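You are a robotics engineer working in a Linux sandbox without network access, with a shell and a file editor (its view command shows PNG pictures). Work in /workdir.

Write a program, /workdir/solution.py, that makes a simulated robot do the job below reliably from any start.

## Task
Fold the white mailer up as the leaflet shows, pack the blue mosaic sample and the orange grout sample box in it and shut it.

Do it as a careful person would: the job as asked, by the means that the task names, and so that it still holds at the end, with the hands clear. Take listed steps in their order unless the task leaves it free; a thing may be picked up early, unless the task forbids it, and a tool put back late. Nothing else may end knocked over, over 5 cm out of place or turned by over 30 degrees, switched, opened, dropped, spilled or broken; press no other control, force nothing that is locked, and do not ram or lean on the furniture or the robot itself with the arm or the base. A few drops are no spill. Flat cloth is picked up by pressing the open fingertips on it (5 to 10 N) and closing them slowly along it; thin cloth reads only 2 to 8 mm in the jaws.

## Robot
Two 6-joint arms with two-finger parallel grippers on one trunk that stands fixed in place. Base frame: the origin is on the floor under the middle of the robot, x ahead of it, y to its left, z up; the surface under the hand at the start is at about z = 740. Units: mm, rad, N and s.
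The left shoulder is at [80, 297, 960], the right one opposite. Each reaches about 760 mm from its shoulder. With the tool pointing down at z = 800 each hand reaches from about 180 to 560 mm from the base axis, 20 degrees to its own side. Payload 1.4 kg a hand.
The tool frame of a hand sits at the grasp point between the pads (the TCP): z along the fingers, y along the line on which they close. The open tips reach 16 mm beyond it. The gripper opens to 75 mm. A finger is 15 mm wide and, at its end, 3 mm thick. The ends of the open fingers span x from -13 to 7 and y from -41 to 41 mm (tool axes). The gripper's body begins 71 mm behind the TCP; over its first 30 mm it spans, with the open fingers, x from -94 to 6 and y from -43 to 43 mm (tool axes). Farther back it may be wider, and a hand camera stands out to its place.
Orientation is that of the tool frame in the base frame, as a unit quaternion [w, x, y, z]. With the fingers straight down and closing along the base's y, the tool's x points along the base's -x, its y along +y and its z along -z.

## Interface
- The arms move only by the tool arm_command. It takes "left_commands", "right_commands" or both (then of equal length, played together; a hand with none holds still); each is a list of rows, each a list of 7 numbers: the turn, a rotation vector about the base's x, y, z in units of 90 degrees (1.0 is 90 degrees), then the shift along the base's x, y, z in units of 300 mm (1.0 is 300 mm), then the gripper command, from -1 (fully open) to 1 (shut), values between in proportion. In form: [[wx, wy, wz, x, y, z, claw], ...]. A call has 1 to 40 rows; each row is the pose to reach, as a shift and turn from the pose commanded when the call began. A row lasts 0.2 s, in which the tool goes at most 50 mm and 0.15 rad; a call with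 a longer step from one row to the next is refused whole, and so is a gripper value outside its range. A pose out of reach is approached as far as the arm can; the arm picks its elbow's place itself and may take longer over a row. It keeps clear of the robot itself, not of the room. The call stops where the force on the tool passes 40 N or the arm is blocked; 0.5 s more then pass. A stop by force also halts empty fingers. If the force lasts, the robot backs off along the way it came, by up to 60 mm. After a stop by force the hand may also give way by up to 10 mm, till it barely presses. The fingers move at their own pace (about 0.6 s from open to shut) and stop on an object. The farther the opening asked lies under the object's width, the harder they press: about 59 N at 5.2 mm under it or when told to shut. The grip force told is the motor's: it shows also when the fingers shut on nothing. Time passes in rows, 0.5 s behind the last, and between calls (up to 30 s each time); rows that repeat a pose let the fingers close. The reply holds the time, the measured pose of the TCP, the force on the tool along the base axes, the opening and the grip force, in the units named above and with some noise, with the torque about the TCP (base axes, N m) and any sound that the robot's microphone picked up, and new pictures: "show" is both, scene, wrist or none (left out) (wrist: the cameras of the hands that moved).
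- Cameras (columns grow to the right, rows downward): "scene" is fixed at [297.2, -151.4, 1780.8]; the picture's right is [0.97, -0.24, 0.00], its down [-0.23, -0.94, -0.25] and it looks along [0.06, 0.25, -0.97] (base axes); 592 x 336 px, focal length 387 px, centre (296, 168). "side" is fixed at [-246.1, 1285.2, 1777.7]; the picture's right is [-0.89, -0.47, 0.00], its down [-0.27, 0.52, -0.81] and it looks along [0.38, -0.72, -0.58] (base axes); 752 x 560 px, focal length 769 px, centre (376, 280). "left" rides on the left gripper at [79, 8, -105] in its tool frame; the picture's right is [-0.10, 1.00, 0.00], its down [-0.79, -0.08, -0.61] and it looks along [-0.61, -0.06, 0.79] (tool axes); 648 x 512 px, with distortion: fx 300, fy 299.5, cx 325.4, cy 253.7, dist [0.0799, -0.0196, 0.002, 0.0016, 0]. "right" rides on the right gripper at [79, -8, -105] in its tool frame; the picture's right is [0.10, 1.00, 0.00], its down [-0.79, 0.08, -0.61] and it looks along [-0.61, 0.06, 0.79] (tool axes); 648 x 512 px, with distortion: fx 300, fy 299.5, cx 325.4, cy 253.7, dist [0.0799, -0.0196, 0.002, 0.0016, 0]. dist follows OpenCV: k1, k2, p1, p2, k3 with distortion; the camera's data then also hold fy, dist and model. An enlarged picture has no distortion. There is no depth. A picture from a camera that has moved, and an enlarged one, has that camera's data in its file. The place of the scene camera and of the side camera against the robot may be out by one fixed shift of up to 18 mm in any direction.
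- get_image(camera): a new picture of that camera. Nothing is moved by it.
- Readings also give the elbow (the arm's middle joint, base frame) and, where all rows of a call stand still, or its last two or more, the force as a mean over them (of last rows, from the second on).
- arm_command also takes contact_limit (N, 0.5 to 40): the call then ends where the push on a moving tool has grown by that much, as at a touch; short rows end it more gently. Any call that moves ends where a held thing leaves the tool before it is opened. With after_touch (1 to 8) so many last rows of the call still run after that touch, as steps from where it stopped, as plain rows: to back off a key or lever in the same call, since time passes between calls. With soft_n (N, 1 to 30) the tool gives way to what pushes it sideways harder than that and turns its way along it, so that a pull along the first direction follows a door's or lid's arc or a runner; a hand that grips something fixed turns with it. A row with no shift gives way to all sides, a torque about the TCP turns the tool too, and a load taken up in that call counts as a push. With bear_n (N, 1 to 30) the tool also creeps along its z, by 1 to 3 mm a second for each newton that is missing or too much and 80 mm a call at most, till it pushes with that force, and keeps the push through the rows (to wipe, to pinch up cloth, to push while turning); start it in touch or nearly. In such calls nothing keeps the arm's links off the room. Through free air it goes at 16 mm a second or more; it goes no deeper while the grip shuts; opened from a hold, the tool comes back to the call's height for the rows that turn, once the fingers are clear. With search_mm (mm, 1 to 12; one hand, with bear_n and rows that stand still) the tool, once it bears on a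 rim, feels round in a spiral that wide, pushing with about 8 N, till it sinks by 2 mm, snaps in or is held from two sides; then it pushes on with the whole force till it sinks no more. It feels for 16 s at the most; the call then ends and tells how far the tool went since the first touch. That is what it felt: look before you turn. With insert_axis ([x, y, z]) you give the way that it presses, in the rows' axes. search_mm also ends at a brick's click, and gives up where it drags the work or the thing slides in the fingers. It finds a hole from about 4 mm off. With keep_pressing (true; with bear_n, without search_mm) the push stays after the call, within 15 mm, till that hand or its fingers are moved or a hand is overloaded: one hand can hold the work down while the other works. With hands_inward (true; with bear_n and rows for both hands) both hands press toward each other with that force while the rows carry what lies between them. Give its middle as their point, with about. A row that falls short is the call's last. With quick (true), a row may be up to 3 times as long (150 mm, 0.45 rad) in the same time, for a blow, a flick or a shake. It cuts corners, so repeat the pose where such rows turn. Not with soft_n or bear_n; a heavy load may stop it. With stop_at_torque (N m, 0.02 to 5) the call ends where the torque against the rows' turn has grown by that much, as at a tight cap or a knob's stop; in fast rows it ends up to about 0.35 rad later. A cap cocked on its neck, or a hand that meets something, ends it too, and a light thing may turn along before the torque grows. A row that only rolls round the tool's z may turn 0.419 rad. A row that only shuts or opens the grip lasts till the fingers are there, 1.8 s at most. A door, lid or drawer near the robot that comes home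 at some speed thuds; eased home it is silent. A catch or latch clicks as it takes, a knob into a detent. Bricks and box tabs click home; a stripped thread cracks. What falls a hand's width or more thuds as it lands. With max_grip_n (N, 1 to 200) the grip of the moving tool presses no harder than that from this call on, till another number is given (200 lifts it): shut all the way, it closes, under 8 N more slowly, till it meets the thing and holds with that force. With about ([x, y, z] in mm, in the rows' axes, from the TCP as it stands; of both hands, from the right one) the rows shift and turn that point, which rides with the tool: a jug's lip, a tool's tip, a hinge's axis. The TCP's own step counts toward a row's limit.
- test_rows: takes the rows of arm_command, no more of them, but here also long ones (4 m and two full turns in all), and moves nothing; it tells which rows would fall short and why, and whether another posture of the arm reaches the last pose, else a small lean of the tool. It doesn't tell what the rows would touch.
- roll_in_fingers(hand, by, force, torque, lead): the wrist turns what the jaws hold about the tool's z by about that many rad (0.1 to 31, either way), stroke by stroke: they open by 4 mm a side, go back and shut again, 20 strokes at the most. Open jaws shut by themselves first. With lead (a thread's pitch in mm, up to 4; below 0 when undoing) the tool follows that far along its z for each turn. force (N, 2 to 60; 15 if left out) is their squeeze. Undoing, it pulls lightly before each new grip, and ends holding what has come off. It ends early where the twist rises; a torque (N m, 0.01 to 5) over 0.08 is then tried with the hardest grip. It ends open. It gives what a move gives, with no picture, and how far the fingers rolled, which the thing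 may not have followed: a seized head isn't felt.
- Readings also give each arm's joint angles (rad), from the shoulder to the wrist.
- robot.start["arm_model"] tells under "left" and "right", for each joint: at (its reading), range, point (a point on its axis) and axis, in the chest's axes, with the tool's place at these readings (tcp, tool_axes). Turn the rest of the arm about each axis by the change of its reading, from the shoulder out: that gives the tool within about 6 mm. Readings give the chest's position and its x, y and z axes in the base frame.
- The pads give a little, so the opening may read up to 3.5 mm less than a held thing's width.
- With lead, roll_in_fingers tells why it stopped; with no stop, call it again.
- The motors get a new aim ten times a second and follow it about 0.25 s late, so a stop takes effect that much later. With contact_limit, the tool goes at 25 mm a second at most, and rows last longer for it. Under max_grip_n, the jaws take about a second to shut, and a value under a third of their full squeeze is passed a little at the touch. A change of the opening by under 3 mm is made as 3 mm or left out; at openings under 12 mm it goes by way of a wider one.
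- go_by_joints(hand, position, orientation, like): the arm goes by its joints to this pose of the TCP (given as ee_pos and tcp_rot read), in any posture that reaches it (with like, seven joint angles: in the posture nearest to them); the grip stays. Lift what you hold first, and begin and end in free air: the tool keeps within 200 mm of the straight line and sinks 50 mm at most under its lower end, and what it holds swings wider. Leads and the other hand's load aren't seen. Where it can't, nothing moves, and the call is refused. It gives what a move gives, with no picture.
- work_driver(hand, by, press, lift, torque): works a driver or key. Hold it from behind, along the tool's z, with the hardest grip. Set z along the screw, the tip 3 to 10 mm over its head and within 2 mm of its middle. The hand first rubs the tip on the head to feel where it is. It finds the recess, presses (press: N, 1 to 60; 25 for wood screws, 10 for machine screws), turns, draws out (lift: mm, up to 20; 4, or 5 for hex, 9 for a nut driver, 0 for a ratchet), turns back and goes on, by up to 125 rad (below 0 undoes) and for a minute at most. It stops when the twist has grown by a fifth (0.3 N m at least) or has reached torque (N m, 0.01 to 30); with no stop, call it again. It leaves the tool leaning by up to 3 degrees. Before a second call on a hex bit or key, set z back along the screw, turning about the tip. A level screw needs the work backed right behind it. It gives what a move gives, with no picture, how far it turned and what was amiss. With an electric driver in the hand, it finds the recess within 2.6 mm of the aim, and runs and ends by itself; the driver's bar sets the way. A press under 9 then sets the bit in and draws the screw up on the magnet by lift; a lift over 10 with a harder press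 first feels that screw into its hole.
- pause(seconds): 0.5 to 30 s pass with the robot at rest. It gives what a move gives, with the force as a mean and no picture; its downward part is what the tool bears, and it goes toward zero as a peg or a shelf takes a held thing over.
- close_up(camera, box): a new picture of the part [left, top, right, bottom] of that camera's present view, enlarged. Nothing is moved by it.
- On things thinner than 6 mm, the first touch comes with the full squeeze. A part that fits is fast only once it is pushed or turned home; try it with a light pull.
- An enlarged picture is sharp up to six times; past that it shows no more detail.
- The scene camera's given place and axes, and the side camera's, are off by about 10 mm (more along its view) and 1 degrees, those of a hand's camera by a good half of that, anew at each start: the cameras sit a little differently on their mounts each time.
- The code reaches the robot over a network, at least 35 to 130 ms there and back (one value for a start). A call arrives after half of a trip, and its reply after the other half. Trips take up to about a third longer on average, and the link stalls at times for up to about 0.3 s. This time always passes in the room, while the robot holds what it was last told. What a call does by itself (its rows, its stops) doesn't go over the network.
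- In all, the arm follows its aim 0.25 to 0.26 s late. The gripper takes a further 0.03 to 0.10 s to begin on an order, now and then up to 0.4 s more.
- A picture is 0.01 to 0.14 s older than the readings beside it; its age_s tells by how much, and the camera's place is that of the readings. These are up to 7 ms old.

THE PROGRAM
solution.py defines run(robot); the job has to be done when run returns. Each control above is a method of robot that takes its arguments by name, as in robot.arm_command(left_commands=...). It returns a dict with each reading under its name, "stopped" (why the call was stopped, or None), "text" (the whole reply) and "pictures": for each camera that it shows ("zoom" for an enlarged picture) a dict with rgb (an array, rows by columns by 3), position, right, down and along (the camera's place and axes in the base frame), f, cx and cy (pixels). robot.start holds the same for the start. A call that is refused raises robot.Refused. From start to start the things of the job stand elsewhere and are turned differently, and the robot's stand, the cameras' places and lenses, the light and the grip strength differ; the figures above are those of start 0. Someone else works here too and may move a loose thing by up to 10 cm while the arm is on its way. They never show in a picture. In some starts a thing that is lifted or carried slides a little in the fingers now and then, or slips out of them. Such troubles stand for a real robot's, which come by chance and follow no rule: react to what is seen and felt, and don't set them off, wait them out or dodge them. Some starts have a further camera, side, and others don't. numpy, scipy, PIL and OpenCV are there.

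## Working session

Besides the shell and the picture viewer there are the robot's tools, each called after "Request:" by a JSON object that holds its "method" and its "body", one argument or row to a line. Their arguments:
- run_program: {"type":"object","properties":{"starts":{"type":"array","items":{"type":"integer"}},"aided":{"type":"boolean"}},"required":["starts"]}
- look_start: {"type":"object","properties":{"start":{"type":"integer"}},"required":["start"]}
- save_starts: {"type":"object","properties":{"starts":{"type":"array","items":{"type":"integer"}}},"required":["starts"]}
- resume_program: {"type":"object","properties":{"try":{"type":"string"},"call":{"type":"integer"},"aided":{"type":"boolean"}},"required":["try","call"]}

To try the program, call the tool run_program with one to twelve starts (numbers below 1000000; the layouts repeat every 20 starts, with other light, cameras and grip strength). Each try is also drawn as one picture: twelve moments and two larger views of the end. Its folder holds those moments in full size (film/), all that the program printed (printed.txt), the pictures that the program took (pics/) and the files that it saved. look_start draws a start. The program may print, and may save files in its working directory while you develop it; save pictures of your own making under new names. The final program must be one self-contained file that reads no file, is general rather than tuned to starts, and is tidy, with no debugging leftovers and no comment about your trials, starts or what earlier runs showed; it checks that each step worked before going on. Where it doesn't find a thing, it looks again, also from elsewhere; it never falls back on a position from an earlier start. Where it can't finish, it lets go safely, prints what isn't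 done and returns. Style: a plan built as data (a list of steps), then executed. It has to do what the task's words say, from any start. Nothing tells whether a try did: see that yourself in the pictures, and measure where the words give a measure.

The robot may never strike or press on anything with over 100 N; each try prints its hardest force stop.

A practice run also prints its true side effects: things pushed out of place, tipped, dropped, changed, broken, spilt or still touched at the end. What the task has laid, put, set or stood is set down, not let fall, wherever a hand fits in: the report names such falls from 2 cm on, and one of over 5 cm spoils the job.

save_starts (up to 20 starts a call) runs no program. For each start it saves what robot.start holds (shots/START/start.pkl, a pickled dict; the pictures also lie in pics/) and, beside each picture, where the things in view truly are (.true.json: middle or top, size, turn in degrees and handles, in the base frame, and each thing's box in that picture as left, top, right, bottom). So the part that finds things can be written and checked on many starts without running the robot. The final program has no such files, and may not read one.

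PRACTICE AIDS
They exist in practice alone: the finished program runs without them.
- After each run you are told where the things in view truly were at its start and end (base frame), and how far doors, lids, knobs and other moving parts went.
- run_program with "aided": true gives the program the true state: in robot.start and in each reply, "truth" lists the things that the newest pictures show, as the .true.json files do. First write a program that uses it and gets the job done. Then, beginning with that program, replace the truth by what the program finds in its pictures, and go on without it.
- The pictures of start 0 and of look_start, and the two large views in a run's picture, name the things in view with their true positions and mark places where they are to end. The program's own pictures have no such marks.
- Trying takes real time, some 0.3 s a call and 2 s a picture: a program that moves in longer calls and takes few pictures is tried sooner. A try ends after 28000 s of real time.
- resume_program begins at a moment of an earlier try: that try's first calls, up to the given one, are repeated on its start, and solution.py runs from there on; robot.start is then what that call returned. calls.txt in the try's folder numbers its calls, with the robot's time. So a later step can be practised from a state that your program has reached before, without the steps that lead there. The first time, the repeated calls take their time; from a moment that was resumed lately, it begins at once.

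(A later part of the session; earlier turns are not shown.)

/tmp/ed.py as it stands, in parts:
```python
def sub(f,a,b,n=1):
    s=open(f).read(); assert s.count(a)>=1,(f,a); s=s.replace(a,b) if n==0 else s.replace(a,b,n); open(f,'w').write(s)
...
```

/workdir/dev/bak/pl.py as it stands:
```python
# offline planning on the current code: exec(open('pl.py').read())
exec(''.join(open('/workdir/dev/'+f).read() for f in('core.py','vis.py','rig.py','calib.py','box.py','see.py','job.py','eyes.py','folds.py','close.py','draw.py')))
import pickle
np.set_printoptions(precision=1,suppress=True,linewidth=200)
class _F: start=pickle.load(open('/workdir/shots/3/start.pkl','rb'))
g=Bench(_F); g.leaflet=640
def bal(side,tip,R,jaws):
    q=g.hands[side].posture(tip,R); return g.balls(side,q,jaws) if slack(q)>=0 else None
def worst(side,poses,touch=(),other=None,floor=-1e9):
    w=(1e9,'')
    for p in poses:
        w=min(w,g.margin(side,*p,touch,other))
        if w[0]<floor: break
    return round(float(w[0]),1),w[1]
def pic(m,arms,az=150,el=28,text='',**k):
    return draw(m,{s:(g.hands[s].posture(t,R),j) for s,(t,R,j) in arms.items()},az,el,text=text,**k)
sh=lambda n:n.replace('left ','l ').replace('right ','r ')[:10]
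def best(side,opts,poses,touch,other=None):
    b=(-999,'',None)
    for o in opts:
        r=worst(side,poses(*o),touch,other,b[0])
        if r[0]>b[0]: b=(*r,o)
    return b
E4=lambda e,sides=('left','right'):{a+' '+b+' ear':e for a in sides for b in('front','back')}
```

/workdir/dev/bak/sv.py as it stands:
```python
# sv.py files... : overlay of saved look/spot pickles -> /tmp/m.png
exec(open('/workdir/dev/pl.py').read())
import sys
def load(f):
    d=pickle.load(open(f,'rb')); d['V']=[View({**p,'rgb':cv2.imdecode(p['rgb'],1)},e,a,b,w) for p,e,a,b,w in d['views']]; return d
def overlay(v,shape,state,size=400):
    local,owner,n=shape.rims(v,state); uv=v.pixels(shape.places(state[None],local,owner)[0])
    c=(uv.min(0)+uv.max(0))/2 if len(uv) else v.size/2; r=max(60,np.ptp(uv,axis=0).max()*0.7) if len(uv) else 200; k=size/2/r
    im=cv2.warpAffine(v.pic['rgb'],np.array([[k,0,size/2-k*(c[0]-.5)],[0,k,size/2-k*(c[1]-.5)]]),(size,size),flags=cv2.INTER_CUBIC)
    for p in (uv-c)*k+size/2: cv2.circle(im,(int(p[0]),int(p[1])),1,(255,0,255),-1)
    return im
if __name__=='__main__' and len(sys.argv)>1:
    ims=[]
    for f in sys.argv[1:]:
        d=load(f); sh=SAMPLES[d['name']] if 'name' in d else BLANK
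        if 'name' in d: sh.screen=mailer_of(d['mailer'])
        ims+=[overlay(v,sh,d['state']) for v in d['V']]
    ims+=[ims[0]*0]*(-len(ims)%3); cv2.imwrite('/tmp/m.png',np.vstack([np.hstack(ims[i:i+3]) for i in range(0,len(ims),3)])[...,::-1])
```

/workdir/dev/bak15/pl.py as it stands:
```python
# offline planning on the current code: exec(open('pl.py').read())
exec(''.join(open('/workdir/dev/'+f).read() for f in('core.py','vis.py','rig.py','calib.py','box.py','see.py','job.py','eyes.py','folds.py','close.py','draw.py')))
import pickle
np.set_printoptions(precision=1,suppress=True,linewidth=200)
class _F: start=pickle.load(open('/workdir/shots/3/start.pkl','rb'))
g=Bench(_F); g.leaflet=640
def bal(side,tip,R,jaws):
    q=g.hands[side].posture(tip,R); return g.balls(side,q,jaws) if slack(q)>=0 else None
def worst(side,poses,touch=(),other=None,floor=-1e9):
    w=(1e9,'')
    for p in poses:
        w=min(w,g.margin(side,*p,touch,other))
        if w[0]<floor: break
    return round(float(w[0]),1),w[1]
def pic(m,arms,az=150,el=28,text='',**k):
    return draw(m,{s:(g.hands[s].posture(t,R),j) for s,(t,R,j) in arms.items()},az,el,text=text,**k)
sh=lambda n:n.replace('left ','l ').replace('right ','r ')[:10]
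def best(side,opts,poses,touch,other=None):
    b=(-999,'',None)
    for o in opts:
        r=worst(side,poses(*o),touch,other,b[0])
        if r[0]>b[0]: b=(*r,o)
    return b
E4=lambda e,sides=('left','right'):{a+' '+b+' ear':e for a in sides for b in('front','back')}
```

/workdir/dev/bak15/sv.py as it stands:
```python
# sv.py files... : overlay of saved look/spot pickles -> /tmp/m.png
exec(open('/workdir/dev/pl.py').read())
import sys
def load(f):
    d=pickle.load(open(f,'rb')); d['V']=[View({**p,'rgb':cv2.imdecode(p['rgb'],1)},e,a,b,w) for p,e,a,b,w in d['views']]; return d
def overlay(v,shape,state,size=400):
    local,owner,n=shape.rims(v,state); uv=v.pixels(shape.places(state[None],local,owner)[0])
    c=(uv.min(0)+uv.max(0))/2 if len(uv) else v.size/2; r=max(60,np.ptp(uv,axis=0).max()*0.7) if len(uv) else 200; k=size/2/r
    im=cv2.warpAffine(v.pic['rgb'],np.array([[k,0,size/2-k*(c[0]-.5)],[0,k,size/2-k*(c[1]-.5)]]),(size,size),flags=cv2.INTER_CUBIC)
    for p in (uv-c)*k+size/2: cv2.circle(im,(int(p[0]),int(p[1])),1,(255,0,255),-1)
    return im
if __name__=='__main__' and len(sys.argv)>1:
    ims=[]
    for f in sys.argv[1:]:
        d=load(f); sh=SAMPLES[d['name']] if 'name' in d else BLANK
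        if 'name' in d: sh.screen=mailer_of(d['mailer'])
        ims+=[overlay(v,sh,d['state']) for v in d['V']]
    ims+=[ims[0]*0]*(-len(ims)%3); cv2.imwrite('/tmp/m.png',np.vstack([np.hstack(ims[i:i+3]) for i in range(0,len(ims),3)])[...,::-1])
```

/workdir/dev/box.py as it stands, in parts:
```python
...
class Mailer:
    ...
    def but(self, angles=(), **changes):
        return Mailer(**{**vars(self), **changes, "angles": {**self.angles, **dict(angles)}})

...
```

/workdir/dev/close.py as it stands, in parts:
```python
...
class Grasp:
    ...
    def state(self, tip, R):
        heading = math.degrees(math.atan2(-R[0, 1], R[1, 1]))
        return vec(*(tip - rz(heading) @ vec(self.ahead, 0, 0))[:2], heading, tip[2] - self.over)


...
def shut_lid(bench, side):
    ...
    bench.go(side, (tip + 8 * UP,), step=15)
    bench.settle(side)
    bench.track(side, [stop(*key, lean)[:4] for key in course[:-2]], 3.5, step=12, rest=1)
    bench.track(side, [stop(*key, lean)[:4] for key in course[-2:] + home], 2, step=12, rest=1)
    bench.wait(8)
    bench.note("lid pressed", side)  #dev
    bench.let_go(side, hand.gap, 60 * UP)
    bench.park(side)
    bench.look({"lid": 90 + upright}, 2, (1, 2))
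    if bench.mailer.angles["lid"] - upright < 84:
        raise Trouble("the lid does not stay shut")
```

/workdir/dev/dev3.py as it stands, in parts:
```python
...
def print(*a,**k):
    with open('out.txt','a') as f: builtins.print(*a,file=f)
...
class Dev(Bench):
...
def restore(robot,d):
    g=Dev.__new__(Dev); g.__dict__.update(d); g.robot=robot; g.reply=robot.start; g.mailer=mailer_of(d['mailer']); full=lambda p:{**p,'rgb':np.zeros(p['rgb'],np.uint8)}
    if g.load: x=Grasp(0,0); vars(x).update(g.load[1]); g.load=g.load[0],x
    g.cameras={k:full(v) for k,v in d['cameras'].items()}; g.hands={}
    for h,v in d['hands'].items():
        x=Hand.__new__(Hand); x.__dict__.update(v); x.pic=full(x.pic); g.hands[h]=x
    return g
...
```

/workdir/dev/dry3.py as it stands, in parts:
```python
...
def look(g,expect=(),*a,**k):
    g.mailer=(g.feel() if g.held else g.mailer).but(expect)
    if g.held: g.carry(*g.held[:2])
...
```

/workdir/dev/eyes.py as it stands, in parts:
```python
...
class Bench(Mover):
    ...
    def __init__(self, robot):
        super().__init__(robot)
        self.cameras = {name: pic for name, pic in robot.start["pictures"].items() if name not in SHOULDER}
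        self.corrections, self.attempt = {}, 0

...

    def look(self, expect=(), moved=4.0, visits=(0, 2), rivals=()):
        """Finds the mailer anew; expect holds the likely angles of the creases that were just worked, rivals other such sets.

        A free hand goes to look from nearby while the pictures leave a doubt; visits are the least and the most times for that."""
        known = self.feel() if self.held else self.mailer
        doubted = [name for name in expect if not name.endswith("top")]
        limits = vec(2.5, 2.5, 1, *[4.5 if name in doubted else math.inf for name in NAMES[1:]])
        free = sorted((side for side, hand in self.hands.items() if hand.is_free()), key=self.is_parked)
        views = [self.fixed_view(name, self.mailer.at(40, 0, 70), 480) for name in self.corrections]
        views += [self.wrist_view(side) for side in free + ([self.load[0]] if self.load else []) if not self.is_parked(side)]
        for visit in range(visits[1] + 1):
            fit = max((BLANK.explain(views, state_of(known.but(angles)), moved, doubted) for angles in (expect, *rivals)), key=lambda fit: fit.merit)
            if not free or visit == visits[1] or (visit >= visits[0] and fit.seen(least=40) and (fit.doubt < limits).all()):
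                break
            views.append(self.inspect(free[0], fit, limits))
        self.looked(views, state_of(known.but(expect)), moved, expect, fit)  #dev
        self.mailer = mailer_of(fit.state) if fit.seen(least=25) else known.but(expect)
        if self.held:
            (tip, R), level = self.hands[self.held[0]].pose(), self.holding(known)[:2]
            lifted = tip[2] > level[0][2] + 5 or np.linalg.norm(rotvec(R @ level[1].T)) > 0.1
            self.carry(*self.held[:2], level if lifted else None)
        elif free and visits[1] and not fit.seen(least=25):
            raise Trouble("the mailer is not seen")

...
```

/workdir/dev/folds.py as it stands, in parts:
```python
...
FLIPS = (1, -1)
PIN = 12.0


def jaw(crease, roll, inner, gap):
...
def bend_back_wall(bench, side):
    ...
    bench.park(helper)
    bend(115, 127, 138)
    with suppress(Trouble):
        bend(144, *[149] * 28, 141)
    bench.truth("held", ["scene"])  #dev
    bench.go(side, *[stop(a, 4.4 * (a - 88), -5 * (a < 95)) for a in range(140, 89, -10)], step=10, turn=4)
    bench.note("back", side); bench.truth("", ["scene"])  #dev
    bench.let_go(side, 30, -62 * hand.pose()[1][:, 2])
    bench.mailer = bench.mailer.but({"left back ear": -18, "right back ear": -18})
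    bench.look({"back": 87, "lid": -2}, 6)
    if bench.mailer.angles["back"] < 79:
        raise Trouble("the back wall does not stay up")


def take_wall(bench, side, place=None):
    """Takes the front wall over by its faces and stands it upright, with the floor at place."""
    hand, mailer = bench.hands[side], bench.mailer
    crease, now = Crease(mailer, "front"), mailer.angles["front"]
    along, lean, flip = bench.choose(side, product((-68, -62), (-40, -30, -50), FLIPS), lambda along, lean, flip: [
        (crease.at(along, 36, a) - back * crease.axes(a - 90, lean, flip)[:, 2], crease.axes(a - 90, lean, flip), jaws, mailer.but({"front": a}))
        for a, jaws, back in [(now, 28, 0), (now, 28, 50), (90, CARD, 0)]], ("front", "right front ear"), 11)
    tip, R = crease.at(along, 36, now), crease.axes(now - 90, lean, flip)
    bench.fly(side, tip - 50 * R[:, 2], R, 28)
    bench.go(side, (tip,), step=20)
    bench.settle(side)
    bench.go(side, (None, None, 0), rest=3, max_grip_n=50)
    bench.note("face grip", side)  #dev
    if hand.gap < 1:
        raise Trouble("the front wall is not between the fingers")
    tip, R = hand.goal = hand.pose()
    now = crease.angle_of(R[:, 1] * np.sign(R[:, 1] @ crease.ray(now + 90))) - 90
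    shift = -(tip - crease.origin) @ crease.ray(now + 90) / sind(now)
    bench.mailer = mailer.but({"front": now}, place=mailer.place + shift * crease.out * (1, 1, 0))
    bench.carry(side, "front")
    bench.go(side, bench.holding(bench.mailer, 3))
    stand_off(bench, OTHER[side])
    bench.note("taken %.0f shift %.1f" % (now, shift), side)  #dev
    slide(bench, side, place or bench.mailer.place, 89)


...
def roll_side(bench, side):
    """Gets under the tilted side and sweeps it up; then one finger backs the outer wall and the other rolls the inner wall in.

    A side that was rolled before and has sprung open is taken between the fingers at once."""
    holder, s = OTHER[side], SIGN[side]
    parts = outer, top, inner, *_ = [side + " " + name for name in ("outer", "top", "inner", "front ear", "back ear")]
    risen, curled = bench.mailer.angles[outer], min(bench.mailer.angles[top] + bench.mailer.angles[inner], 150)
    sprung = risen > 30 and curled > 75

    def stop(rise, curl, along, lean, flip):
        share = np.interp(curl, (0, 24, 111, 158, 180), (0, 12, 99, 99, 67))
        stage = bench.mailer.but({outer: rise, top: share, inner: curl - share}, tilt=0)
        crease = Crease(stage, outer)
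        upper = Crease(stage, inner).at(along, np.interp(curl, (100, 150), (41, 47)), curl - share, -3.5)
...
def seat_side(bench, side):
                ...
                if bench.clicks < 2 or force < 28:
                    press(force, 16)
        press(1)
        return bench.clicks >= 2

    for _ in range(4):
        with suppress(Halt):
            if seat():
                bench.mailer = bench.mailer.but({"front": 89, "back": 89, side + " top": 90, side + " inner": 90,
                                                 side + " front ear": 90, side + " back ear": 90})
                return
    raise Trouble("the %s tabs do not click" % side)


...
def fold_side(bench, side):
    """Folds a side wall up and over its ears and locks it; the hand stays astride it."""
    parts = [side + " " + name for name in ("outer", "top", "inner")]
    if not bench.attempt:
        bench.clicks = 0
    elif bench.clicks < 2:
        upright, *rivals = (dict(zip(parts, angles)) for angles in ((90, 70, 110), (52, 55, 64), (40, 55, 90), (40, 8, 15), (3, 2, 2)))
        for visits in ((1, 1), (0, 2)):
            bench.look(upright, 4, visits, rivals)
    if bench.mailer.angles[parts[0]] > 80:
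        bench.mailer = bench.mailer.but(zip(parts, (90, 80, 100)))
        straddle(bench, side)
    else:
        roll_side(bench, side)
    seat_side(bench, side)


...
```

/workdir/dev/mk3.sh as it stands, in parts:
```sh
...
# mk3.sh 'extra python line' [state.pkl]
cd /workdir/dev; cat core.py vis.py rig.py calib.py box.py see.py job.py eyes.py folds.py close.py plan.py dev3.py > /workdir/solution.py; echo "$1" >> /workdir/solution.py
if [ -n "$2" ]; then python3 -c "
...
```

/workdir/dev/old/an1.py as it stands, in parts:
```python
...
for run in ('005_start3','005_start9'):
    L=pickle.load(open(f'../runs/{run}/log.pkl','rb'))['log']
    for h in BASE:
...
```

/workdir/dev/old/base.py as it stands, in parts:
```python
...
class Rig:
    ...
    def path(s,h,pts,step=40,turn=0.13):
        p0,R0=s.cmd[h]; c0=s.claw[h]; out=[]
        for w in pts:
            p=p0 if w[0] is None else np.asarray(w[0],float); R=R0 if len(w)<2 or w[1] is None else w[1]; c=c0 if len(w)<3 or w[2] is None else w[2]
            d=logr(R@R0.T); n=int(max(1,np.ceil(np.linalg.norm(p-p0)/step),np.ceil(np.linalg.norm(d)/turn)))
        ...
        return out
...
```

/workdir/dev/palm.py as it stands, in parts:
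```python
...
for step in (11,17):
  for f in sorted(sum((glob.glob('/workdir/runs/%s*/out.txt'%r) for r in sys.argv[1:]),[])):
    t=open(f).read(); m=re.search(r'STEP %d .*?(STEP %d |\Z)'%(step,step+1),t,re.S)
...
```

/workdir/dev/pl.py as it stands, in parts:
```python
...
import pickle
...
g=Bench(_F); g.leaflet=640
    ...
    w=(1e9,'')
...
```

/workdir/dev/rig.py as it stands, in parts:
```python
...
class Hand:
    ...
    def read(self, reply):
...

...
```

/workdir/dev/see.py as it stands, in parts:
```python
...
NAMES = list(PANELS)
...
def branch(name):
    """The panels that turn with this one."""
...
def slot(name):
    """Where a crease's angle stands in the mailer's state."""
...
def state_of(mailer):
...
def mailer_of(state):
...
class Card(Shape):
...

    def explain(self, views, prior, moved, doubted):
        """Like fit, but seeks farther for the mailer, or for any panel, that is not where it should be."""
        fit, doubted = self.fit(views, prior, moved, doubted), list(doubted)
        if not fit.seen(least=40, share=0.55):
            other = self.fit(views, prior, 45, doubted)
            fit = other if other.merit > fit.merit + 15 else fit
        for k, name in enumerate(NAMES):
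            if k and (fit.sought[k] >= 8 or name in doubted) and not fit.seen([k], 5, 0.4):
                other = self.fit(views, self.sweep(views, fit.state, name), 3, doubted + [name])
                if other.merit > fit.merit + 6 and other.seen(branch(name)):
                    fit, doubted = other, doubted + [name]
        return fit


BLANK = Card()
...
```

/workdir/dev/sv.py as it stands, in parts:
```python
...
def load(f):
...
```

View /tmp/m.png

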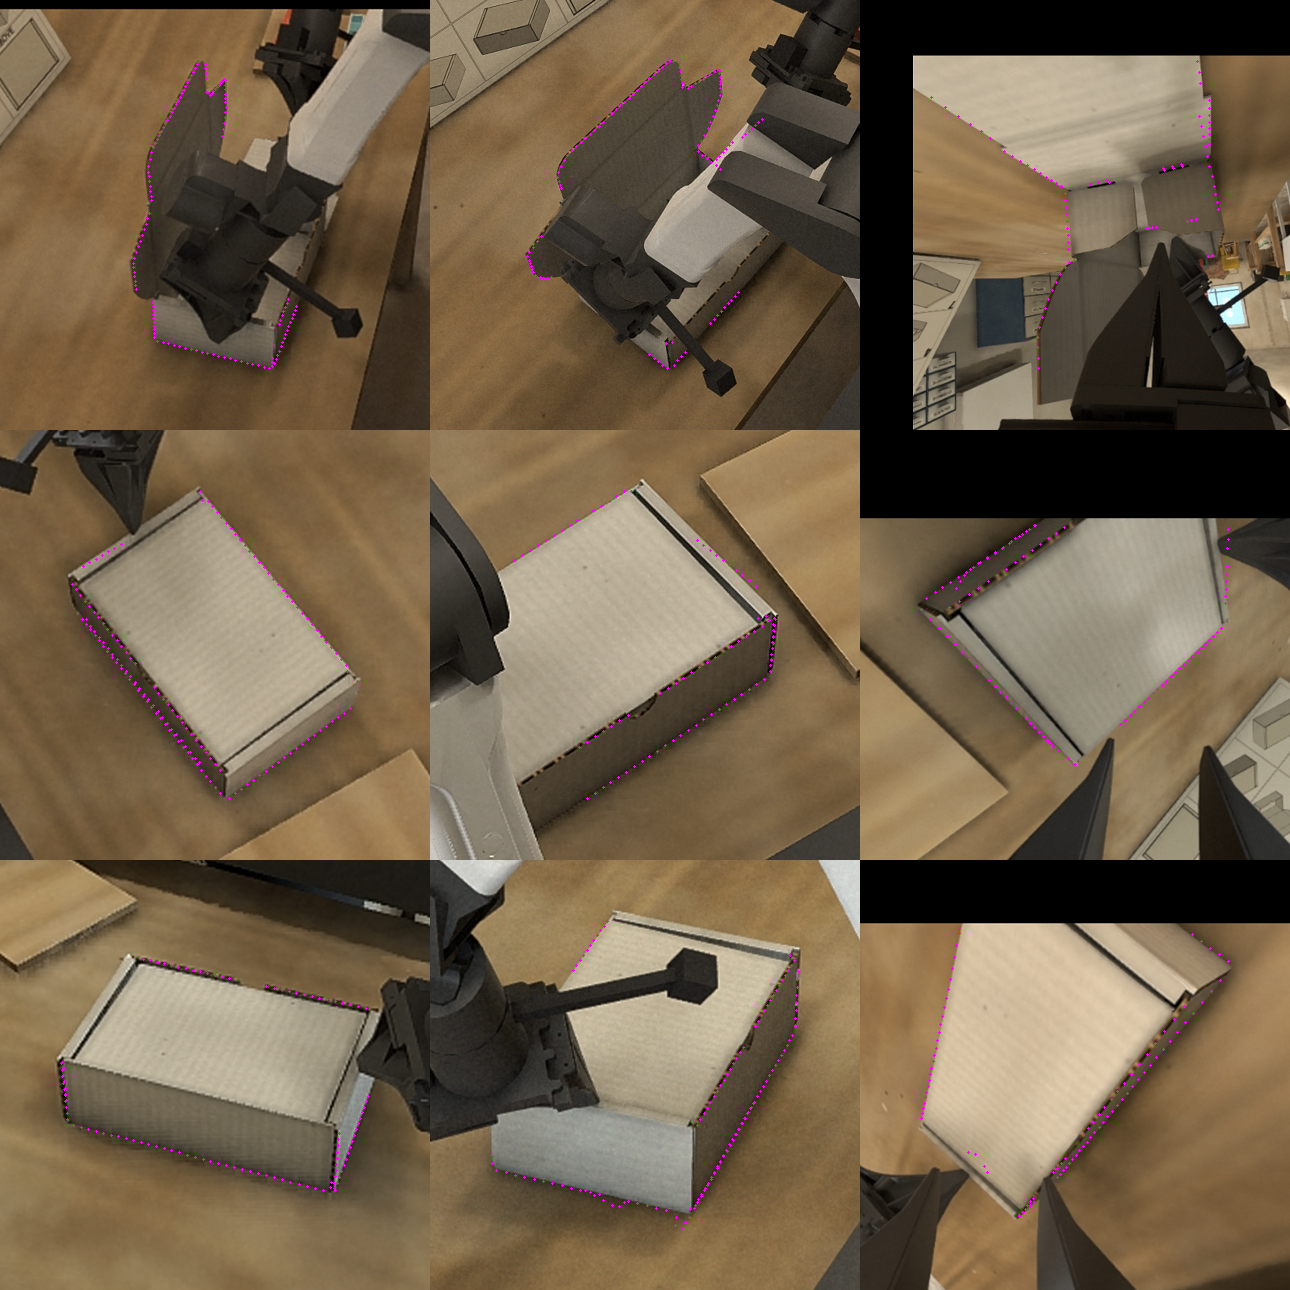

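```bash
cd /workdir/dev; cat > /tmp/t1.py <<'E'
import sys,glob,re; sys.argv=['x']
exec(open('/workdir/dev/sv.py').read())
for f in ['083_start51/look_359','083_start45/look_348','083_start52/look_%s'%'0']:
    try: d=load('../runs/'+f+'.pkl')
    except Exception: continue
    m=mailer_of(d['prior']); n='right front ear'
    for a in (91,2):
        fit=BLANK.explain(d['V'],state_of(m.but({n:a})),4,[n]); k=NAMES.index(n)
        print(f,a,'-> %.0f'%fit.state[slot(n)],'merit %.1f'%fit.merit,'%.0f/%.0f'%(fit.found[k],fit.sought[k]),'doubt %.1f'%fit.doubt[slot(n)])
for r in sorted(glob.glob('../runs/08[23]*')):
    t=open(r+'/out.txt').read()
    if 'STEP 36' not in t: continue
    n=re.findall(r'(\d+) t=\d+ look',t[t.index('STEP 36'):])[0]
    d=load('%s/look_%03d.pkl'%(r,int(n))); m=mailer_of(d['prior']); up=90-m.angles['back']; row=[]
    m=m.but({s+' '+p:90 for s in('left','right') for p in('outer','top','inner','wing','front ear','back ear')})
    for lid,flap in((90,89),(82,92),(75,100),(60,75),(30,75)):
        fit=BLANK.fit(d['V'],state_of(m.but({'lid':lid+up,'flap':flap})),2); b=branch('lid')
        row.append('%.0f:%.0f(%.0f/%.0f)'%(fit.state[slot('lid')]+fit.state[slot('back')]-90,fit.merit,fit.found[b].sum(),fit.sought[b].sum()))
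    print(r[-11:],len(d['V']),*row)
E
python3 /tmp/t1.py
```

```text
083_start51/look_359 91 -> 97 merit 144.0 8/9 doubt 9.1
083_start51/look_359 2 -> 4 merit 146.0 7/11 doubt 0.6
083_start45/look_348 91 -> 91 merit 157.6 11/23 doubt 1.4
083_start45/look_348 2 -> 6 merit 158.3 10/19 doubt 0.6
082_start42 3 90:150(71/85) 82:133(91/165) 72:121(67/130) 63:63(63/211) 38:90(72/231)
082_start46 3 90:159(102/114) 81:120(90/129) 75:115(86/132) 58:62(65/160) 29:93(70/151)
082_start50 3 91:162(150/174) 90:159(146/173) 76:111(121/208) 59:47(100/258) 27:86(104/235)
083_start40 3 90:104(99/134) 77:107(99/136) 75:103(82/101) 58:59(81/184) 31:61(61/170)
083_start45 3 92:216(139/151) 84:162(113/156) 71:152(89/125) 62:76(82/207) 26:112(82/225)
083_start49 2 91:103(118/120) 86:110(116/125) 76:90(88/105) 59:42(64/117) 30:55(62/116)
083_start51 3 90:95(25/35) 80:103(40/58) 78:92(28/51) 61:61(30/91) 32:50(7/102)
083_start52 3 91:136(135/142) 87:115(129/154) 75:86(96/149) 62:28(65/183) 30:47(60/170)
083_start53 3 89:118(106/141) 85:125(117/159) 80:92(60/86) 53:53(79/188) 27:57(39/121)
083_start54 3 89:169(108/138) 89:148(68/89) 79:152(96/153) 61:77(57/187) 30:109(55/131)
083_start55 2 92:108(111/113) 81:88(100/114) 78:97(108/112) 60:32(66/128) 29:56(84/124)
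083_start56 3 92:150(108/117) 79:117(101/128) 77:122(71/94) 64:53(79/178) 34:71(32/126)
083_start77 3 92:187(112/126) 87:123(79/149) 78:120(47/123) 59:60(40/183) 30:71(23/193)
```

```bash
cd /workdir/dev; python3 - <<'E'
import sys; sys.path.insert(0,'/tmp')
from ed import *
sub('see.py','''    def explain(self, views, prior, moved, doubted):
        """Like fit, but seeks farther for the mailer, or for any panel, that is not where it should be."""''','''    def explain(self, views, prior, moved, doubted, locked):
        """Like fit, but seeks farther for the mailer, or for any panel but the locked ones, that is not where it should be."""''')
sub('see.py','if k and (fit.sought[k] >= 8','if name not in locked and (fit.sought[k] >= 8')
sub('eyes.py','self.corrections, self.attempt = {}, 0','self.corrections, self.attempt, self.locked = {}, 0, {"floor"}')
sub('eyes.py','''            fit = max((BLANK.explain(views, state_of(known.but(angles)), moved, doubted) for angles in (expect, *rivals)), key=lambda fit: fit.merit)
''','''            fits = [BLANK.explain(views, state_of(known.but(angles)), moved, doubted, self.locked) for angles in (expect, *rivals)]
            fit = max(fits, key=lambda fit: fit.merit + trust * (fit is fits[0]))
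''')
sub('eyes.py','''    def look(self, expect=(), moved=4.0, visits=(0, 2), rivals=()):
        """Finds the mailer anew; expect holds the likely angles of the creases that were just worked, rivals other such sets.

''','''    def look(self, expect=(), moved=4.0, visits=(0, 2), rivals=(), trust=6):
        """Finds the mailer anew; expect holds the likely angles of the creases that were just worked.

        Rivals are other sets of angles; one of them is believed if it explains so many (trust) more rim points.
''')
sub('folds.py','''                bench.mailer = bench.mailer.but({"front": 89, "back": 89, side + " top": 90, side + " inner": 90,
                                                 side + " front ear": 90, side + " back ear": 90})
                return
''','''                square = {side + " " + name: 90 for name in SIDE_PARTS}
                bench.mailer = bench.mailer.but({"front": 89, "back": 89, **square})
                bench.locked.update(square)
                return
''')
sub('folds.py','PIN = 12.0\n','PIN = 12.0\nSIDE_PARTS = ("outer", "top", "inner", "front ear", "back ear")\n')
sub('folds.py','[side + " " + name for name in ("outer", "top", "inner", "front ear", "back ear")]','[side + " " + name for name in SIDE_PARTS]',0)
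sub('folds.py','bench.look(upright, 4, visits, rivals)','bench.look(upright, 4, visits, rivals, 0)')
sub('close.py','''    bench.look({"lid": 90 + upright}, 2, (1, 2))
    if bench.mailer.angles["lid"] - upright < 84:
''','''    bench.mailer = mailer.but({"lid": 90 + upright, "flap": 89, "left wing": 90, "right wing": 90})
    bench.look((), 2, (1, 2), [{"lid": lid + upright, "flap": flap} for lid, flap in ((76, 100), (62, 75), (48, 70), (30, 75))], 18)
    if bench.mailer.angles["lid"] - upright < 83:
''')
sub('dev3.py',"g=Dev.__new__(Dev); g.__dict__.update(d)","g=Dev.__new__(Dev); g.locked={'floor'}; g.__dict__.update(d)")
E
grep -n "SIDE_PARTS" folds.py; ./mk3.sh ''; python3 dry3.py 7 18 13 2>&1 | tail -12
```

```text
7:SIDE_PARTS = ("outer", "top", "inner", "front ear", "back ear")
303:    parts = outer, top, inner, *_ = [side + " " + name for name in SIDE_PARTS]
402:                square = {side + " " + name: 90 for name in SIDE_PARTS}
429:                         [side + " " + name for name in SIDE_PARTS], 3)
7 12s [END 37 t=636 cpu 12]
18 12s [END 37 t=640 cpu 24]
13 12s [END 37 t=638 cpu 36]
```

Request:
{"method": "run_program", "body": {
  "starts": [67,73,78,79,63,61,64,68,62,66,70,72],
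  "aided": true
}}

```text
start 67: the program ran to its end; ended at 1031 s after 724 calls; force stops 0; side effects: none; picture: runs/088_start67/film.png
truly, at the start (base frame, mm): white mailer middle [251.0, 242.0, 741.0], turned -83.0 degrees; blue mosaic sample middle [348.0, -136.0, 760.0], turned -85.0 degrees; white mailer inside top [255.0, 242.0, 743.0], turned -83.0 degrees; orange grout sample box middle [438.0, -131.0, 761.0], turned -90.0 degrees; white mailer back wall middle [346.0, 253.0, 741.0], turned to -0.0 degrees (shut 90.0, open 0.0); blue work shorts middle [414.0, -318.0, 772.0], its own corners (two of the hem, then the upper outer ends) [[454.0, -270.0, 741.0], [344.0, -290.0, 741.0], [327.0, -267.0, 766.0], [457.0, -227.0, 745.0]], the middle of its top edge [329.0, -310.0, 785.0], 20% lying open; white mailer left back ear middle [329.0, 380.0, 741.0], turned to 0.0 degrees (shut 90.0, open 0.0); white mailer left outer wall middle [235.0, 376.0, 741.0], turned to 0.0 degrees (shut 90.0, open 0.0); white mailer lid middle [439.0, 264.0, 741.0], turned to -0.0 degrees (shut 90.0, open 0.0); white mailer right back ear middle [359.0, 125.0, 741.0], turned to 0.0 degrees (shut 90.0, open 0.0); white mailer front wall middle [156.0, 231.0, 741.0], turned to 0.0 degrees (shut 90.0, open 0.0); white mailer right outer wall middle [267.0, 108.0, 741.0], turned to 0.0 degrees (shut 90.0, open 0.0); white mailer left wall top middle [231.0, 410.0, 741.0], turned to 0.0 degrees (shut 90.0, open 0.0); white mailer left lid wing middle [427.0, 379.0, 741.0], turned to 0.0 degrees (shut 90.0, open 0.0); white mailer right lid wing middle [454.0, 149.0, 741.0], turned to 0.0 degrees (shut 90.0, open 0.0); white mailer right wall top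 middle [271.0, 73.0, 741.0], turned to 0.0 degrees (shut 90.0, open 0.0)
truly, at the end (base frame, mm): white mailer middle [384.0, 96.0, 741.0], turned -84.0 degrees; blue mosaic sample middle [380.0, 132.0, 751.0], turned -173.0 degrees; white mailer inside top [388.0, 97.0, 743.0], turned -84.0 degrees; orange grout sample box middle [393.0, 64.0, 752.0], turned -174.0 degrees; blue work shorts middle [414.0, -318.0, 772.0], its own corners (two of the hem, then the upper outer ends) [[454.0, -270.0, 741.0], [344.0, -290.0, 741.0], [327.0, -267.0, 765.0], [457.0, -227.0, 745.0]], the middle of its top edge [329.0, -310.0, 785.0], 20% lying open; white mailer left wall top middle [374.0, 196.0, 805.0], turned to 86.8 degrees (shut 90.0, open 0.0)
truly, parts that move: white mailer back wall turns from 90 (shut) to 0 (open) degrees: -0 at the start, -0 to 148.3 on the way, 90.9 at the end; white mailer left back ear turns from 90 (shut) to 0 (open) degrees: 0 at the start, -31.2 to 155.8 on the way, 89.6 at the end; white mailer left outer wall turns from 90 (shut) to 0 (open) degrees: 0 at the start, -1.6 to 90.4 on the way, 89.6 at the end; white mailer lid turns from 90 (shut) to 0 (open) degrees: -0 at the start, -11.4 to 91.2 on the way, 91 at the end; white mailer right back ear turns from 90 (shut) to 0 (open) degrees: 0 at the start, -31.1 to 163.8 on the way, 89.6 at the end; white mailer front wall turns from 90 (shut) to 0 (open) degrees: 0 at the start, 0 to 89.8 on the way, 89.4 at the end; white mailer right outer wall turns from 90 (shut) to 0 (open) degrees: 0 at the start, 0 to 90.4 on the way, 89.6 at the end; white mailer left wall top turns from 90 (shut) to 0 (open) degrees: 0 at the start, 0 to 98.7 on the way, 86.8 at the end

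start 73: the program ran to its end; ended at 874 s after 629 calls; force stops 0; side effects: none; picture: runs/088_start73/film.png
truly, at the start (base frame, mm): white mailer middle [264.0, 191.0, 741.0], turned -72.0 degrees; blue mosaic sample middle [299.0, -178.0, 760.0], turned -70.0 degrees; white mailer inside top [268.0, 193.0, 743.0], turned -72.0 degrees; orange grout sample box middle [384.0, -149.0, 761.0], turned -75.0 degrees; white mailer back wall middle [355.0, 220.0, 741.0], turned to -0.0 degrees (shut 90.0, open 0.0); white mailer left back ear middle [315.0, 343.0, 741.0], turned to 0.0 degrees (shut 90.0, open 0.0); blue work shorts middle [364.0, -368.0, 772.0], its own corners (two of the hem, then the upper outer ends) [[404.0, -320.0, 741.0], [294.0, -340.0, 741.0], [277.0, -317.0, 766.0], [407.0, -277.0, 745.0]], the middle of its top edge [279.0, -360.0, 785.0], 20% lying open; white mailer lid middle [445.0, 249.0, 741.0], turned to 0.0 degrees (shut 90.0, open 0.0); white mailer left outer wall middle [223.0, 320.0, 741.0], turned to 0.0 degrees (shut 90.0, open 0.0); white mailer right back ear middle [393.0, 97.0, 741.0], turned to 0.0 degrees (shut 90.0, open 0.0); white mailer left lid wing middle [411.0, 359.0, 741.0], turned to 0.0 degrees (shut 90.0, open 0.0); white mailer front wall middle [173.0, 163.0, 741.0], turned to 0.0 degrees (shut 90.0, open 0.0); white mailer right outer wall middle [305.0, 63.0, 741.0], turned to 0.0 degrees (shut 90.0, open 0.0); white mailer left wall top middle [213.0, 353.0, 741.0], turned to 0.0 degrees (shut 90.0, open 0.0); white mailer right lid wing middle [481.0, 139.0, 741.0], turned to 0.0 degrees (shut 90.0, open 0.0); white mailer right wall top middle [315.0, 30.0, 741.0], turned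 to 0.0 degrees (shut 90.0, open 0.0)
truly, at the end (base frame, mm): white mailer middle [365.0, 109.0, 741.0], turned -85.0 degrees; blue mosaic sample middle [365.0, 145.0, 751.0], turned -175.0 degrees; white mailer inside top [369.0, 110.0, 743.0], turned -85.0 degrees; orange grout sample box middle [371.0, 73.0, 752.0], turned -174.0 degrees; blue work shorts middle [364.0, -368.0, 772.0], its own corners (two of the hem, then the upper outer ends) [[404.0, -320.0, 741.0], [294.0, -340.0, 741.0], [277.0, -317.0, 766.0], [407.0, -277.0, 745.0]], the middle of its top edge [279.0, -360.0, 785.0], 20% lying open
truly, parts that move: white mailer back wall turns from 90 (shut) to 0 (open) degrees: -0 at the start, -0.4 to 147.6 on the way, 91.1 at the end; white mailer left back ear turns from 90 (shut) to 0 (open) degrees: 0 at the start, -28.3 to 153.9 on the way, 89.6 at the end; white mailer lid turns from 90 (shut) to 0 (open) degrees: 0 at the start, -10.5 to 91.1 on the way, 90.9 at the end; white mailer left outer wall turns from 90 (shut) to 0 (open) degrees: 0 at the start, -1.8 to 90.4 on the way, 89.6 at the end; white mailer right back ear turns from 90 (shut) to 0 (open) degrees: 0 at the start, -28.2 to 158.7 on the way, 89.6 at the end; white mailer left lid wing turns from 90 (shut) to 0 (open) degrees: 0 at the start, 0 to 161 on the way, 94.5 at the end; white mailer front wall turns from 90 (shut) to 0 (open) degrees: 0 at the start, -0.1 to 89.5 on the way, 89.3 at the end; white mailer right outer wall turns from 90 (shut) to 0 (open) degrees: 0 at the start, 0 to 90.4 on the way, 89.6 at the end

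start 78: the program ran to its end; ended at 964 s after 715 calls; force stops 0; side effects: none; picture: runs/088_start78/film.png
truly, at the start (base frame, mm): white mailer middle [309.0, 86.0, 741.0], turned -120.0 degrees; blue mosaic sample middle [268.0, -221.0, 760.0], turned -90.0 degrees; white mailer inside top [313.0, 84.0, 743.0], turned -120.0 degrees; orange grout sample box middle [358.0, -224.0, 761.0], turned -95.0 degrees; sample board middle [313.0, -222.0, 746.0], turned -92.0 degrees; white mailer front wall middle [227.0, 134.0, 741.0], turned to 0.0 degrees (shut 90.0, open 0.0); white mailer back wall middle [392.0, 38.0, 741.0], turned to -0.0 degrees (shut 90.0, open 0.0); white mailer left outer wall middle [377.0, 203.0, 741.0], turned to 0.0 degrees (shut 90.0, open 0.0); white mailer left front ear middle [293.0, 245.0, 741.0], turned to -0.0 degrees (shut 90.0, open 0.0); white mailer right lid wing middle [416.0, -110.0, 741.0], turned to 0.0 degrees (shut 90.0, open 0.0); white mailer left back ear middle [456.0, 150.0, 741.0], turned to 0.0 degrees (shut 90.0, open 0.0); white mailer left wall top middle [395.0, 233.0, 741.0], turned to 0.0 degrees (shut 90.0, open 0.0); white mailer right outer wall middle [241.0, -30.0, 741.0], turned to 0.0 degrees (shut 90.0, open 0.0); blue work shorts middle [414.0, -418.0, 772.0], its own corners (two of the hem, then the upper outer ends) [[454.0, -370.0, 741.0], [344.0, -390.0, 741.0], [327.0, -367.0, 766.0], [457.0, -327.0, 745.0]], the middle of its top edge [329.0, -410.0, 785.0], 20% lying open; white mailer right front ear middle [163.0, 23.0, 741.0], turned to -0.0 degrees (shut 90.0, open 0.0); white mailer right back ear middle [326.0, -72.0, 741.0], turned to 0.0 degrees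 (shut 90.0, open 0.0)
truly, at the end (base frame, mm): white mailer middle [363.0, 101.0, 741.0], turned -85.0 degrees; blue mosaic sample middle [364.0, 138.0, 751.0], turned -174.0 degrees; white mailer inside top [367.0, 102.0, 743.0], turned -85.0 degrees; orange grout sample box middle [370.0, 69.0, 752.0], turned -174.0 degrees; blue work shorts middle [414.0, -418.0, 772.0], its own corners (two of the hem, then the upper outer ends) [[454.0, -370.0, 741.0], [344.0, -390.0, 741.0], [327.0, -367.0, 766.0], [457.0, -327.0, 745.0]], the middle of its top edge [329.0, -410.0, 785.0], 20% lying open
truly, parts that move: white mailer front wall turns from 90 (shut) to 0 (open) degrees: 0 at the start, -0.3 to 89.9 on the way, 89.2 at the end; white mailer back wall turns from 90 (shut) to 0 (open) degrees: -0 at the start, -0 to 147.9 on the way, 91.1 at the end; white mailer left outer wall turns from 90 (shut) to 0 (open) degrees: 0 at the start, -1.2 to 90.6 on the way, 89.6 at the end; white mailer left front ear turns from 90 (shut) to 0 (open) degrees: -0 at the start, -0 to 156.2 on the way, 89.6 at the end; white mailer right lid wing turns from 90 (shut) to 0 (open) degrees: 0 at the start, -1.5 to 158.5 on the way, 93.5 at the end; white mailer left back ear turns from 90 (shut) to 0 (open) degrees: 0 at the start, -29.9 to 156.3 on the way, 89.6 at the end; white mailer left wall top turns from 90 (shut) to 0 (open) degrees: 0 at the start, 0 to 97.3 on the way, 86.6 at the end; white mailer right outer wall turns from 90 (shut) to 0 (open) degrees: 0 at the start, 0 to 90.5 on the way, 89.6 at the end

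start 79: the program ran to its end; ended at 920 s after 680 calls; force stops 0; side effects: none; picture: runs/088_start79/film.png
truly, at the start (base frame, mm): white mailer middle [346.0, 182.0, 741.0], turned -97.0 degrees; blue mosaic sample middle [400.0, -155.0, 760.0], turned 89.0 degrees; white mailer inside top [350.0, 181.0, 743.0], turned -97.0 degrees; orange grout sample box middle [310.0, -150.0, 761.0], turned 84.0 degrees; white mailer front wall middle [252.0, 193.0, 741.0], turned to 0.0 degrees (shut 90.0, open 0.0); white mailer back wall middle [441.0, 170.0, 741.0], turned to -0.0 degrees (shut 90.0, open 0.0); white mailer left outer wall middle [363.0, 316.0, 741.0], turned to 0.0 degrees (shut 90.0, open 0.0); white mailer left front ear middle [268.0, 321.0, 741.0], turned to -0.0 degrees (shut 90.0, open 0.0); white mailer left back ear middle [455.0, 298.0, 741.0], turned to 0.0 degrees (shut 90.0, open 0.0); white mailer left wall top middle [367.0, 350.0, 741.0], turned to 0.0 degrees (shut 90.0, open 0.0); white mailer right outer wall middle [329.0, 48.0, 741.0], turned to 0.0 degrees (shut 90.0, open 0.0); white mailer right front ear middle [237.0, 66.0, 741.0], turned to -0.0 degrees (shut 90.0, open 0.0); white mailer right back ear middle [424.0, 42.0, 741.0], turned to 0.0 degrees (shut 90.0, open 0.0); white mailer left inner wall middle [371.0, 384.0, 741.0], turned to 0.0 degrees (shut 90.0, open 0.0); blue work shorts middle [464.0, -368.0, 772.0], its own corners (two of the hem, then the upper outer ends) [[504.0, -320.0, 741.0], [394.0, -340.0, 741.0], [377.0, -317.0, 766.0], [507.0, -277.0, 745.0]], the middle of its top edge [379.0, -360.0, 785.0], 20% lying open; white mailer right wall top middle [325.0, 13.0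, 741.0], turned to 0.0 degrees (shut 90.0, open 0.0)
truly, at the end (base frame, mm): white mailer middle [381.0, 97.0, 741.0], turned -85.0 degrees; blue mosaic sample middle [382.0, 132.0, 751.0], turned 6.0 degrees; white mailer inside top [385.0, 97.0, 743.0], turned -85.0 degrees; orange grout sample box middle [387.0, 61.0, 752.0], turned 5.0 degrees; blue work shorts middle [464.0, -368.0, 772.0], its own corners (two of the hem, then the upper outer ends) [[504.0, -320.0, 741.0], [394.0, -340.0, 741.0], [377.0, -317.0, 766.0], [507.0, -277.0, 745.0]], the middle of its top edge [379.0, -360.0, 785.0], 20% lying open; white mailer left wall top middle [373.0, 197.0, 805.0], turned to 86.4 degrees (shut 90.0, open 0.0)
truly, parts that move: white mailer front wall turns from 90 (shut) to 0 (open) degrees: 0 at the start, -0.1 to 89.7 on the way, 89.3 at the end; white mailer back wall turns from 90 (shut) to 0 (open) degrees: -0 at the start, -0.2 to 147.9 on the way, 91.1 at the end; white mailer left outer wall turns from 90 (shut) to 0 (open) degrees: 0 at the start, -1.9 to 90.5 on the way, 89.6 at the end; white mailer left front ear turns from 90 (shut) to 0 (open) degrees: -0 at the start, -0 to 157.7 on the way, 89.6 at the end; white mailer left back ear turns from 90 (shut) to 0 (open) degrees: 0 at the start, -29.8 to 153.6 on the way, 89.6 at the end; white mailer left wall top turns from 90 (shut) to 0 (open) degrees: 0 at the start, 0 to 96.5 on the way, 86.4 at the end; white mailer right outer wall turns from 90 (shut) to 0 (open) degrees: 0 at the start, 0 to 90.4 on the way, 89.6 at the end; white mailer right front ear turns from 90 (shut) to 0 (open) degrees: -0 at the start, -0 to 154.2 on the way, 89.6 at the end

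start 63: the program ran to its end; ended at 1016 s after 721 calls; force stops 0; side effects: none; picture: runs/088_start63/film.png
truly, at the start (base frame, mm): white mailer middle [397.0, 145.0, 741.0], turned -91.0 degrees; blue mosaic sample middle [439.0, -185.0, 760.0], turned -83.0 degrees; white mailer inside top [401.0, 145.0, 743.0], turned -91.0 degrees; orange grout sample box middle [528.0, -176.0, 761.0], turned -88.0 degrees; white mailer front wall middle [302.0, 147.0, 741.0], turned to 0.0 degrees (shut 90.0, open 0.0); white mailer right front ear middle [300.0, 18.0, 741.0], turned to -0.0 degrees (shut 90.0, open 0.0); white mailer left front ear middle [305.0, 275.0, 741.0], turned to -0.0 degrees (shut 90.0, open 0.0); white mailer right outer wall middle [394.0, 10.0, 741.0], turned to 0.0 degrees (shut 90.0, open 0.0); white mailer left outer wall middle [400.0, 280.0, 741.0], turned to 0.0 degrees (shut 90.0, open 0.0); white mailer right wall top middle [393.0, -25.0, 741.0], turned to 0.0 degrees (shut 90.0, open 0.0); white mailer back wall middle [493.0, 143.0, 741.0], turned to -0.0 degrees (shut 90.0, open 0.0); white mailer left wall top middle [400.0, 314.0, 741.0], turned to 0.0 degrees (shut 90.0, open 0.0); white mailer right inner wall middle [393.0, -59.0, 741.0], turned to 0.0 degrees (shut 90.0, open 0.0); white mailer right back ear middle [489.0, 14.0, 741.0], turned to 0.0 degrees (shut 90.0, open 0.0); white mailer left back ear middle [494.0, 271.0, 741.0], turned to 0.0 degrees (shut 90.0, open 0.0); white mailer left inner wall middle [401.0, 349.0, 741.0], turned to 0.0 degrees (shut 90.0, open 0.0)
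truly, at the end (base frame, mm): white mailer middle [368.0, 96.0, 741.0], turned -88.0 degrees; blue mosaic sample middle [369.0, 133.0, 751.0], turned -177.0 degrees; white mailer inside top [372.0, 96.0, 743.0], turned -88.0 degrees; orange grout sample box middle [370.0, 61.0, 752.0], turned -178.0 degrees; white mailer left wall top middle [365.0, 196.0, 805.0], turned to 87.3 degrees (shut 90.0, open 0.0)
truly, parts that move: white mailer front wall turns from 90 (shut) to 0 (open) degrees: 0 at the start, 0 to 89.5 on the way, 89.3 at the end; white mailer right front ear turns from 90 (shut) to 0 (open) degrees: -0 at the start, -0 to 154.9 on the way, 89.6 at the end; white mailer left front ear turns from 90 (shut) to 0 (open) degrees: -0 at the start, -0 to 155.1 on the way, 89.6 at the end; white mailer right outer wall turns from 90 (shut) to 0 (open) degrees: 0 at the start, 0 to 90.5 on the way, 89.6 at the end; white mailer left outer wall turns from 90 (shut) to 0 (open) degrees: 0 at the start, -2.2 to 90.4 on the way, 89.6 at the end; white mailer right wall top turns from 90 (shut) to 0 (open) degrees: 0 at the start, 0 to 99.2 on the way, 89.6 at the end; white mailer back wall turns from 90 (shut) to 0 (open) degrees: -0 at the start, -0 to 147.7 on the way, 91.1 at the end; white mailer left wall top turns from 90 (shut) to 0 (open) degrees: 0 at the start, 0 to 98.4 on the way, 87.3 at the end

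start 61: the program ran to its end; ended at 895 s after 650 calls; force stops 0; side effects: none; picture: runs/088_start61/film.png
truly, at the start (base frame, mm): white mailer middle [276.0, 66.0, 741.0], turned -107.0 degrees; blue mosaic sample middle [261.0, -256.0, 760.0], turned -86.0 degrees; white mailer inside top [280.0, 65.0, 743.0], turned -107.0 degrees; orange grout sample box middle [351.0, -252.0, 761.0], turned -91.0 degrees; sample board middle [306.0, -254.0, 746.0], turned -88.0 degrees; white mailer back wall middle [368.0, 38.0, 741.0], turned to -0.0 degrees (shut 90.0, open 0.0); white mailer front wall middle [185.0, 94.0, 741.0], turned to 0.0 degrees (shut 90.0, open 0.0); white mailer right outer wall middle [237.0, -63.0, 741.0], turned to 0.0 degrees (shut 90.0, open 0.0); white mailer right back ear middle [329.0, -85.0, 741.0], turned to 0.0 degrees (shut 90.0, open 0.0); white mailer right front ear middle [149.0, -29.0, 741.0], turned to -0.0 degrees (shut 90.0, open 0.0); white mailer left outer wall middle [316.0, 195.0, 741.0], turned to 0.0 degrees (shut 90.0, open 0.0); white mailer right inner wall middle [217.0, -129.0, 741.0], turned to 0.0 degrees (shut 90.0, open 0.0); white mailer right wall top middle [227.0, -96.0, 741.0], turned to 0.0 degrees (shut 90.0, open 0.0); white mailer left back ear middle [404.0, 161.0, 741.0], turned to 0.0 degrees (shut 90.0, open 0.0); white mailer left front ear middle [224.0, 217.0, 741.0], turned to -0.0 degrees (shut 90.0, open 0.0); white mailer left wall top middle [326.0, 228.0, 741.0], turned to 0.0 degrees (shut 90.0, open 0.0)
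truly, at the end (base frame, mm): white mailer middle [383.0, 87.0, 741.0], turned -88.0 degrees; blue mosaic sample middle [388.0, 122.0, 751.0], turned -177.0 degrees; white mailer inside top [387.0, 87.0, 743.0], turned -88.0 degrees; orange grout sample box middle [385.0, 52.0, 752.0], turned -177.0 degrees; blue work shorts middle [414.0, -468.0, 772.0], its own corners (two of the hem, then the upper outer ends) [[454.0, -420.0, 741.0], [344.0, -440.0, 741.0], [327.0, -417.0, 766.0], [457.0, -377.0, 745.0]], the middle of its top edge [329.0, -460.0, 785.0], 20% lying open; sample board middle [306.0, -254.0, 746.0], turned -88.0 degrees; white mailer left wall top middle [379.0, 187.0, 805.0], turned to 88.4 degrees (shut 90.0, open 0.0)
truly, parts that move: white mailer back wall turns from 90 (shut) to 0 (open) degrees: -0 at the start, -0.2 to 147.8 on the way, 91.1 at the end; white mailer front wall turns from 90 (shut) to 0 (open) degrees: 0 at the start, 0 to 89.5 on the way, 89.3 at the end; white mailer right outer wall turns from 90 (shut) to 0 (open) degrees: 0 at the start, 0 to 90.4 on the way, 89.6 at the end; white mailer right back ear turns from 90 (shut) to 0 (open) degrees: 0 at the start, -29.7 to 161.5 on the way, 89.6 at the end; white mailer right front ear turns from 90 (shut) to 0 (open) degrees: -0 at the start, -0 to 149.3 on the way, 89.6 at the end; white mailer left outer wall turns from 90 (shut) to 0 (open) degrees: 0 at the start, -1.5 to 90.4 on the way, 89.6 at the end; white mailer right inner wall turns from 90 (shut) to 0 (open) degrees: 0 at the start, 0 to 107 on the way, 89.1 at the end; white mailer right wall top turns from 90 (shut) to 0 (open) degrees: 0 at the start, 0 to 99.3 on the way, 90.2 at the end

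start 64: the program ran to its end; ended at 908 s after 656 calls; force stops 0; side effects: none; picture: runs/088_start64/film.png
truly, at the start (base frame, mm): white mailer middle [266.0, 249.0, 741.0], turned -121.0 degrees; blue mosaic sample middle [247.0, -142.0, 760.0], turned -82.0 degrees; white mailer inside top [269.0, 247.0, 743.0], turned -121.0 degrees; orange grout sample box middle [336.0, -133.0, 761.0], turned -87.0 degrees; sample board middle [291.0, -137.0, 746.0], turned -84.0 degrees; white mailer right back ear middle [279.0, 90.0, 741.0], turned to 0.0 degrees (shut 90.0, open 0.0); white mailer back wall middle [348.0, 199.0, 741.0], turned to -0.0 degrees (shut 90.0, open 0.0); white mailer right lid wing middle [369.0, 51.0, 741.0], turned to 0.0 degrees (shut 90.0, open 0.0); white mailer right inner wall middle [160.0, 75.0, 741.0], turned to 0.0 degrees (shut 90.0, open 0.0); white mailer right wall top middle [177.0, 104.0, 741.0], turned to 0.0 degrees (shut 90.0, open 0.0); white mailer left back ear middle [414.0, 309.0, 741.0], turned to 0.0 degrees (shut 90.0, open 0.0); white mailer left outer wall middle [336.0, 364.0, 741.0], turned to 0.0 degrees (shut 90.0, open 0.0); white mailer right outer wall middle [196.0, 134.0, 741.0], turned to 0.0 degrees (shut 90.0, open 0.0); white mailer lid middle [428.0, 150.0, 741.0], turned to 0.0 degrees (shut 90.0, open 0.0); white mailer front wall middle [185.0, 298.0, 741.0], turned to 0.0 degrees (shut 90.0, open 0.0); white mailer left wall top middle [355.0, 394.0, 741.0], turned to 0.0 degrees (shut 90.0, open 0.0)
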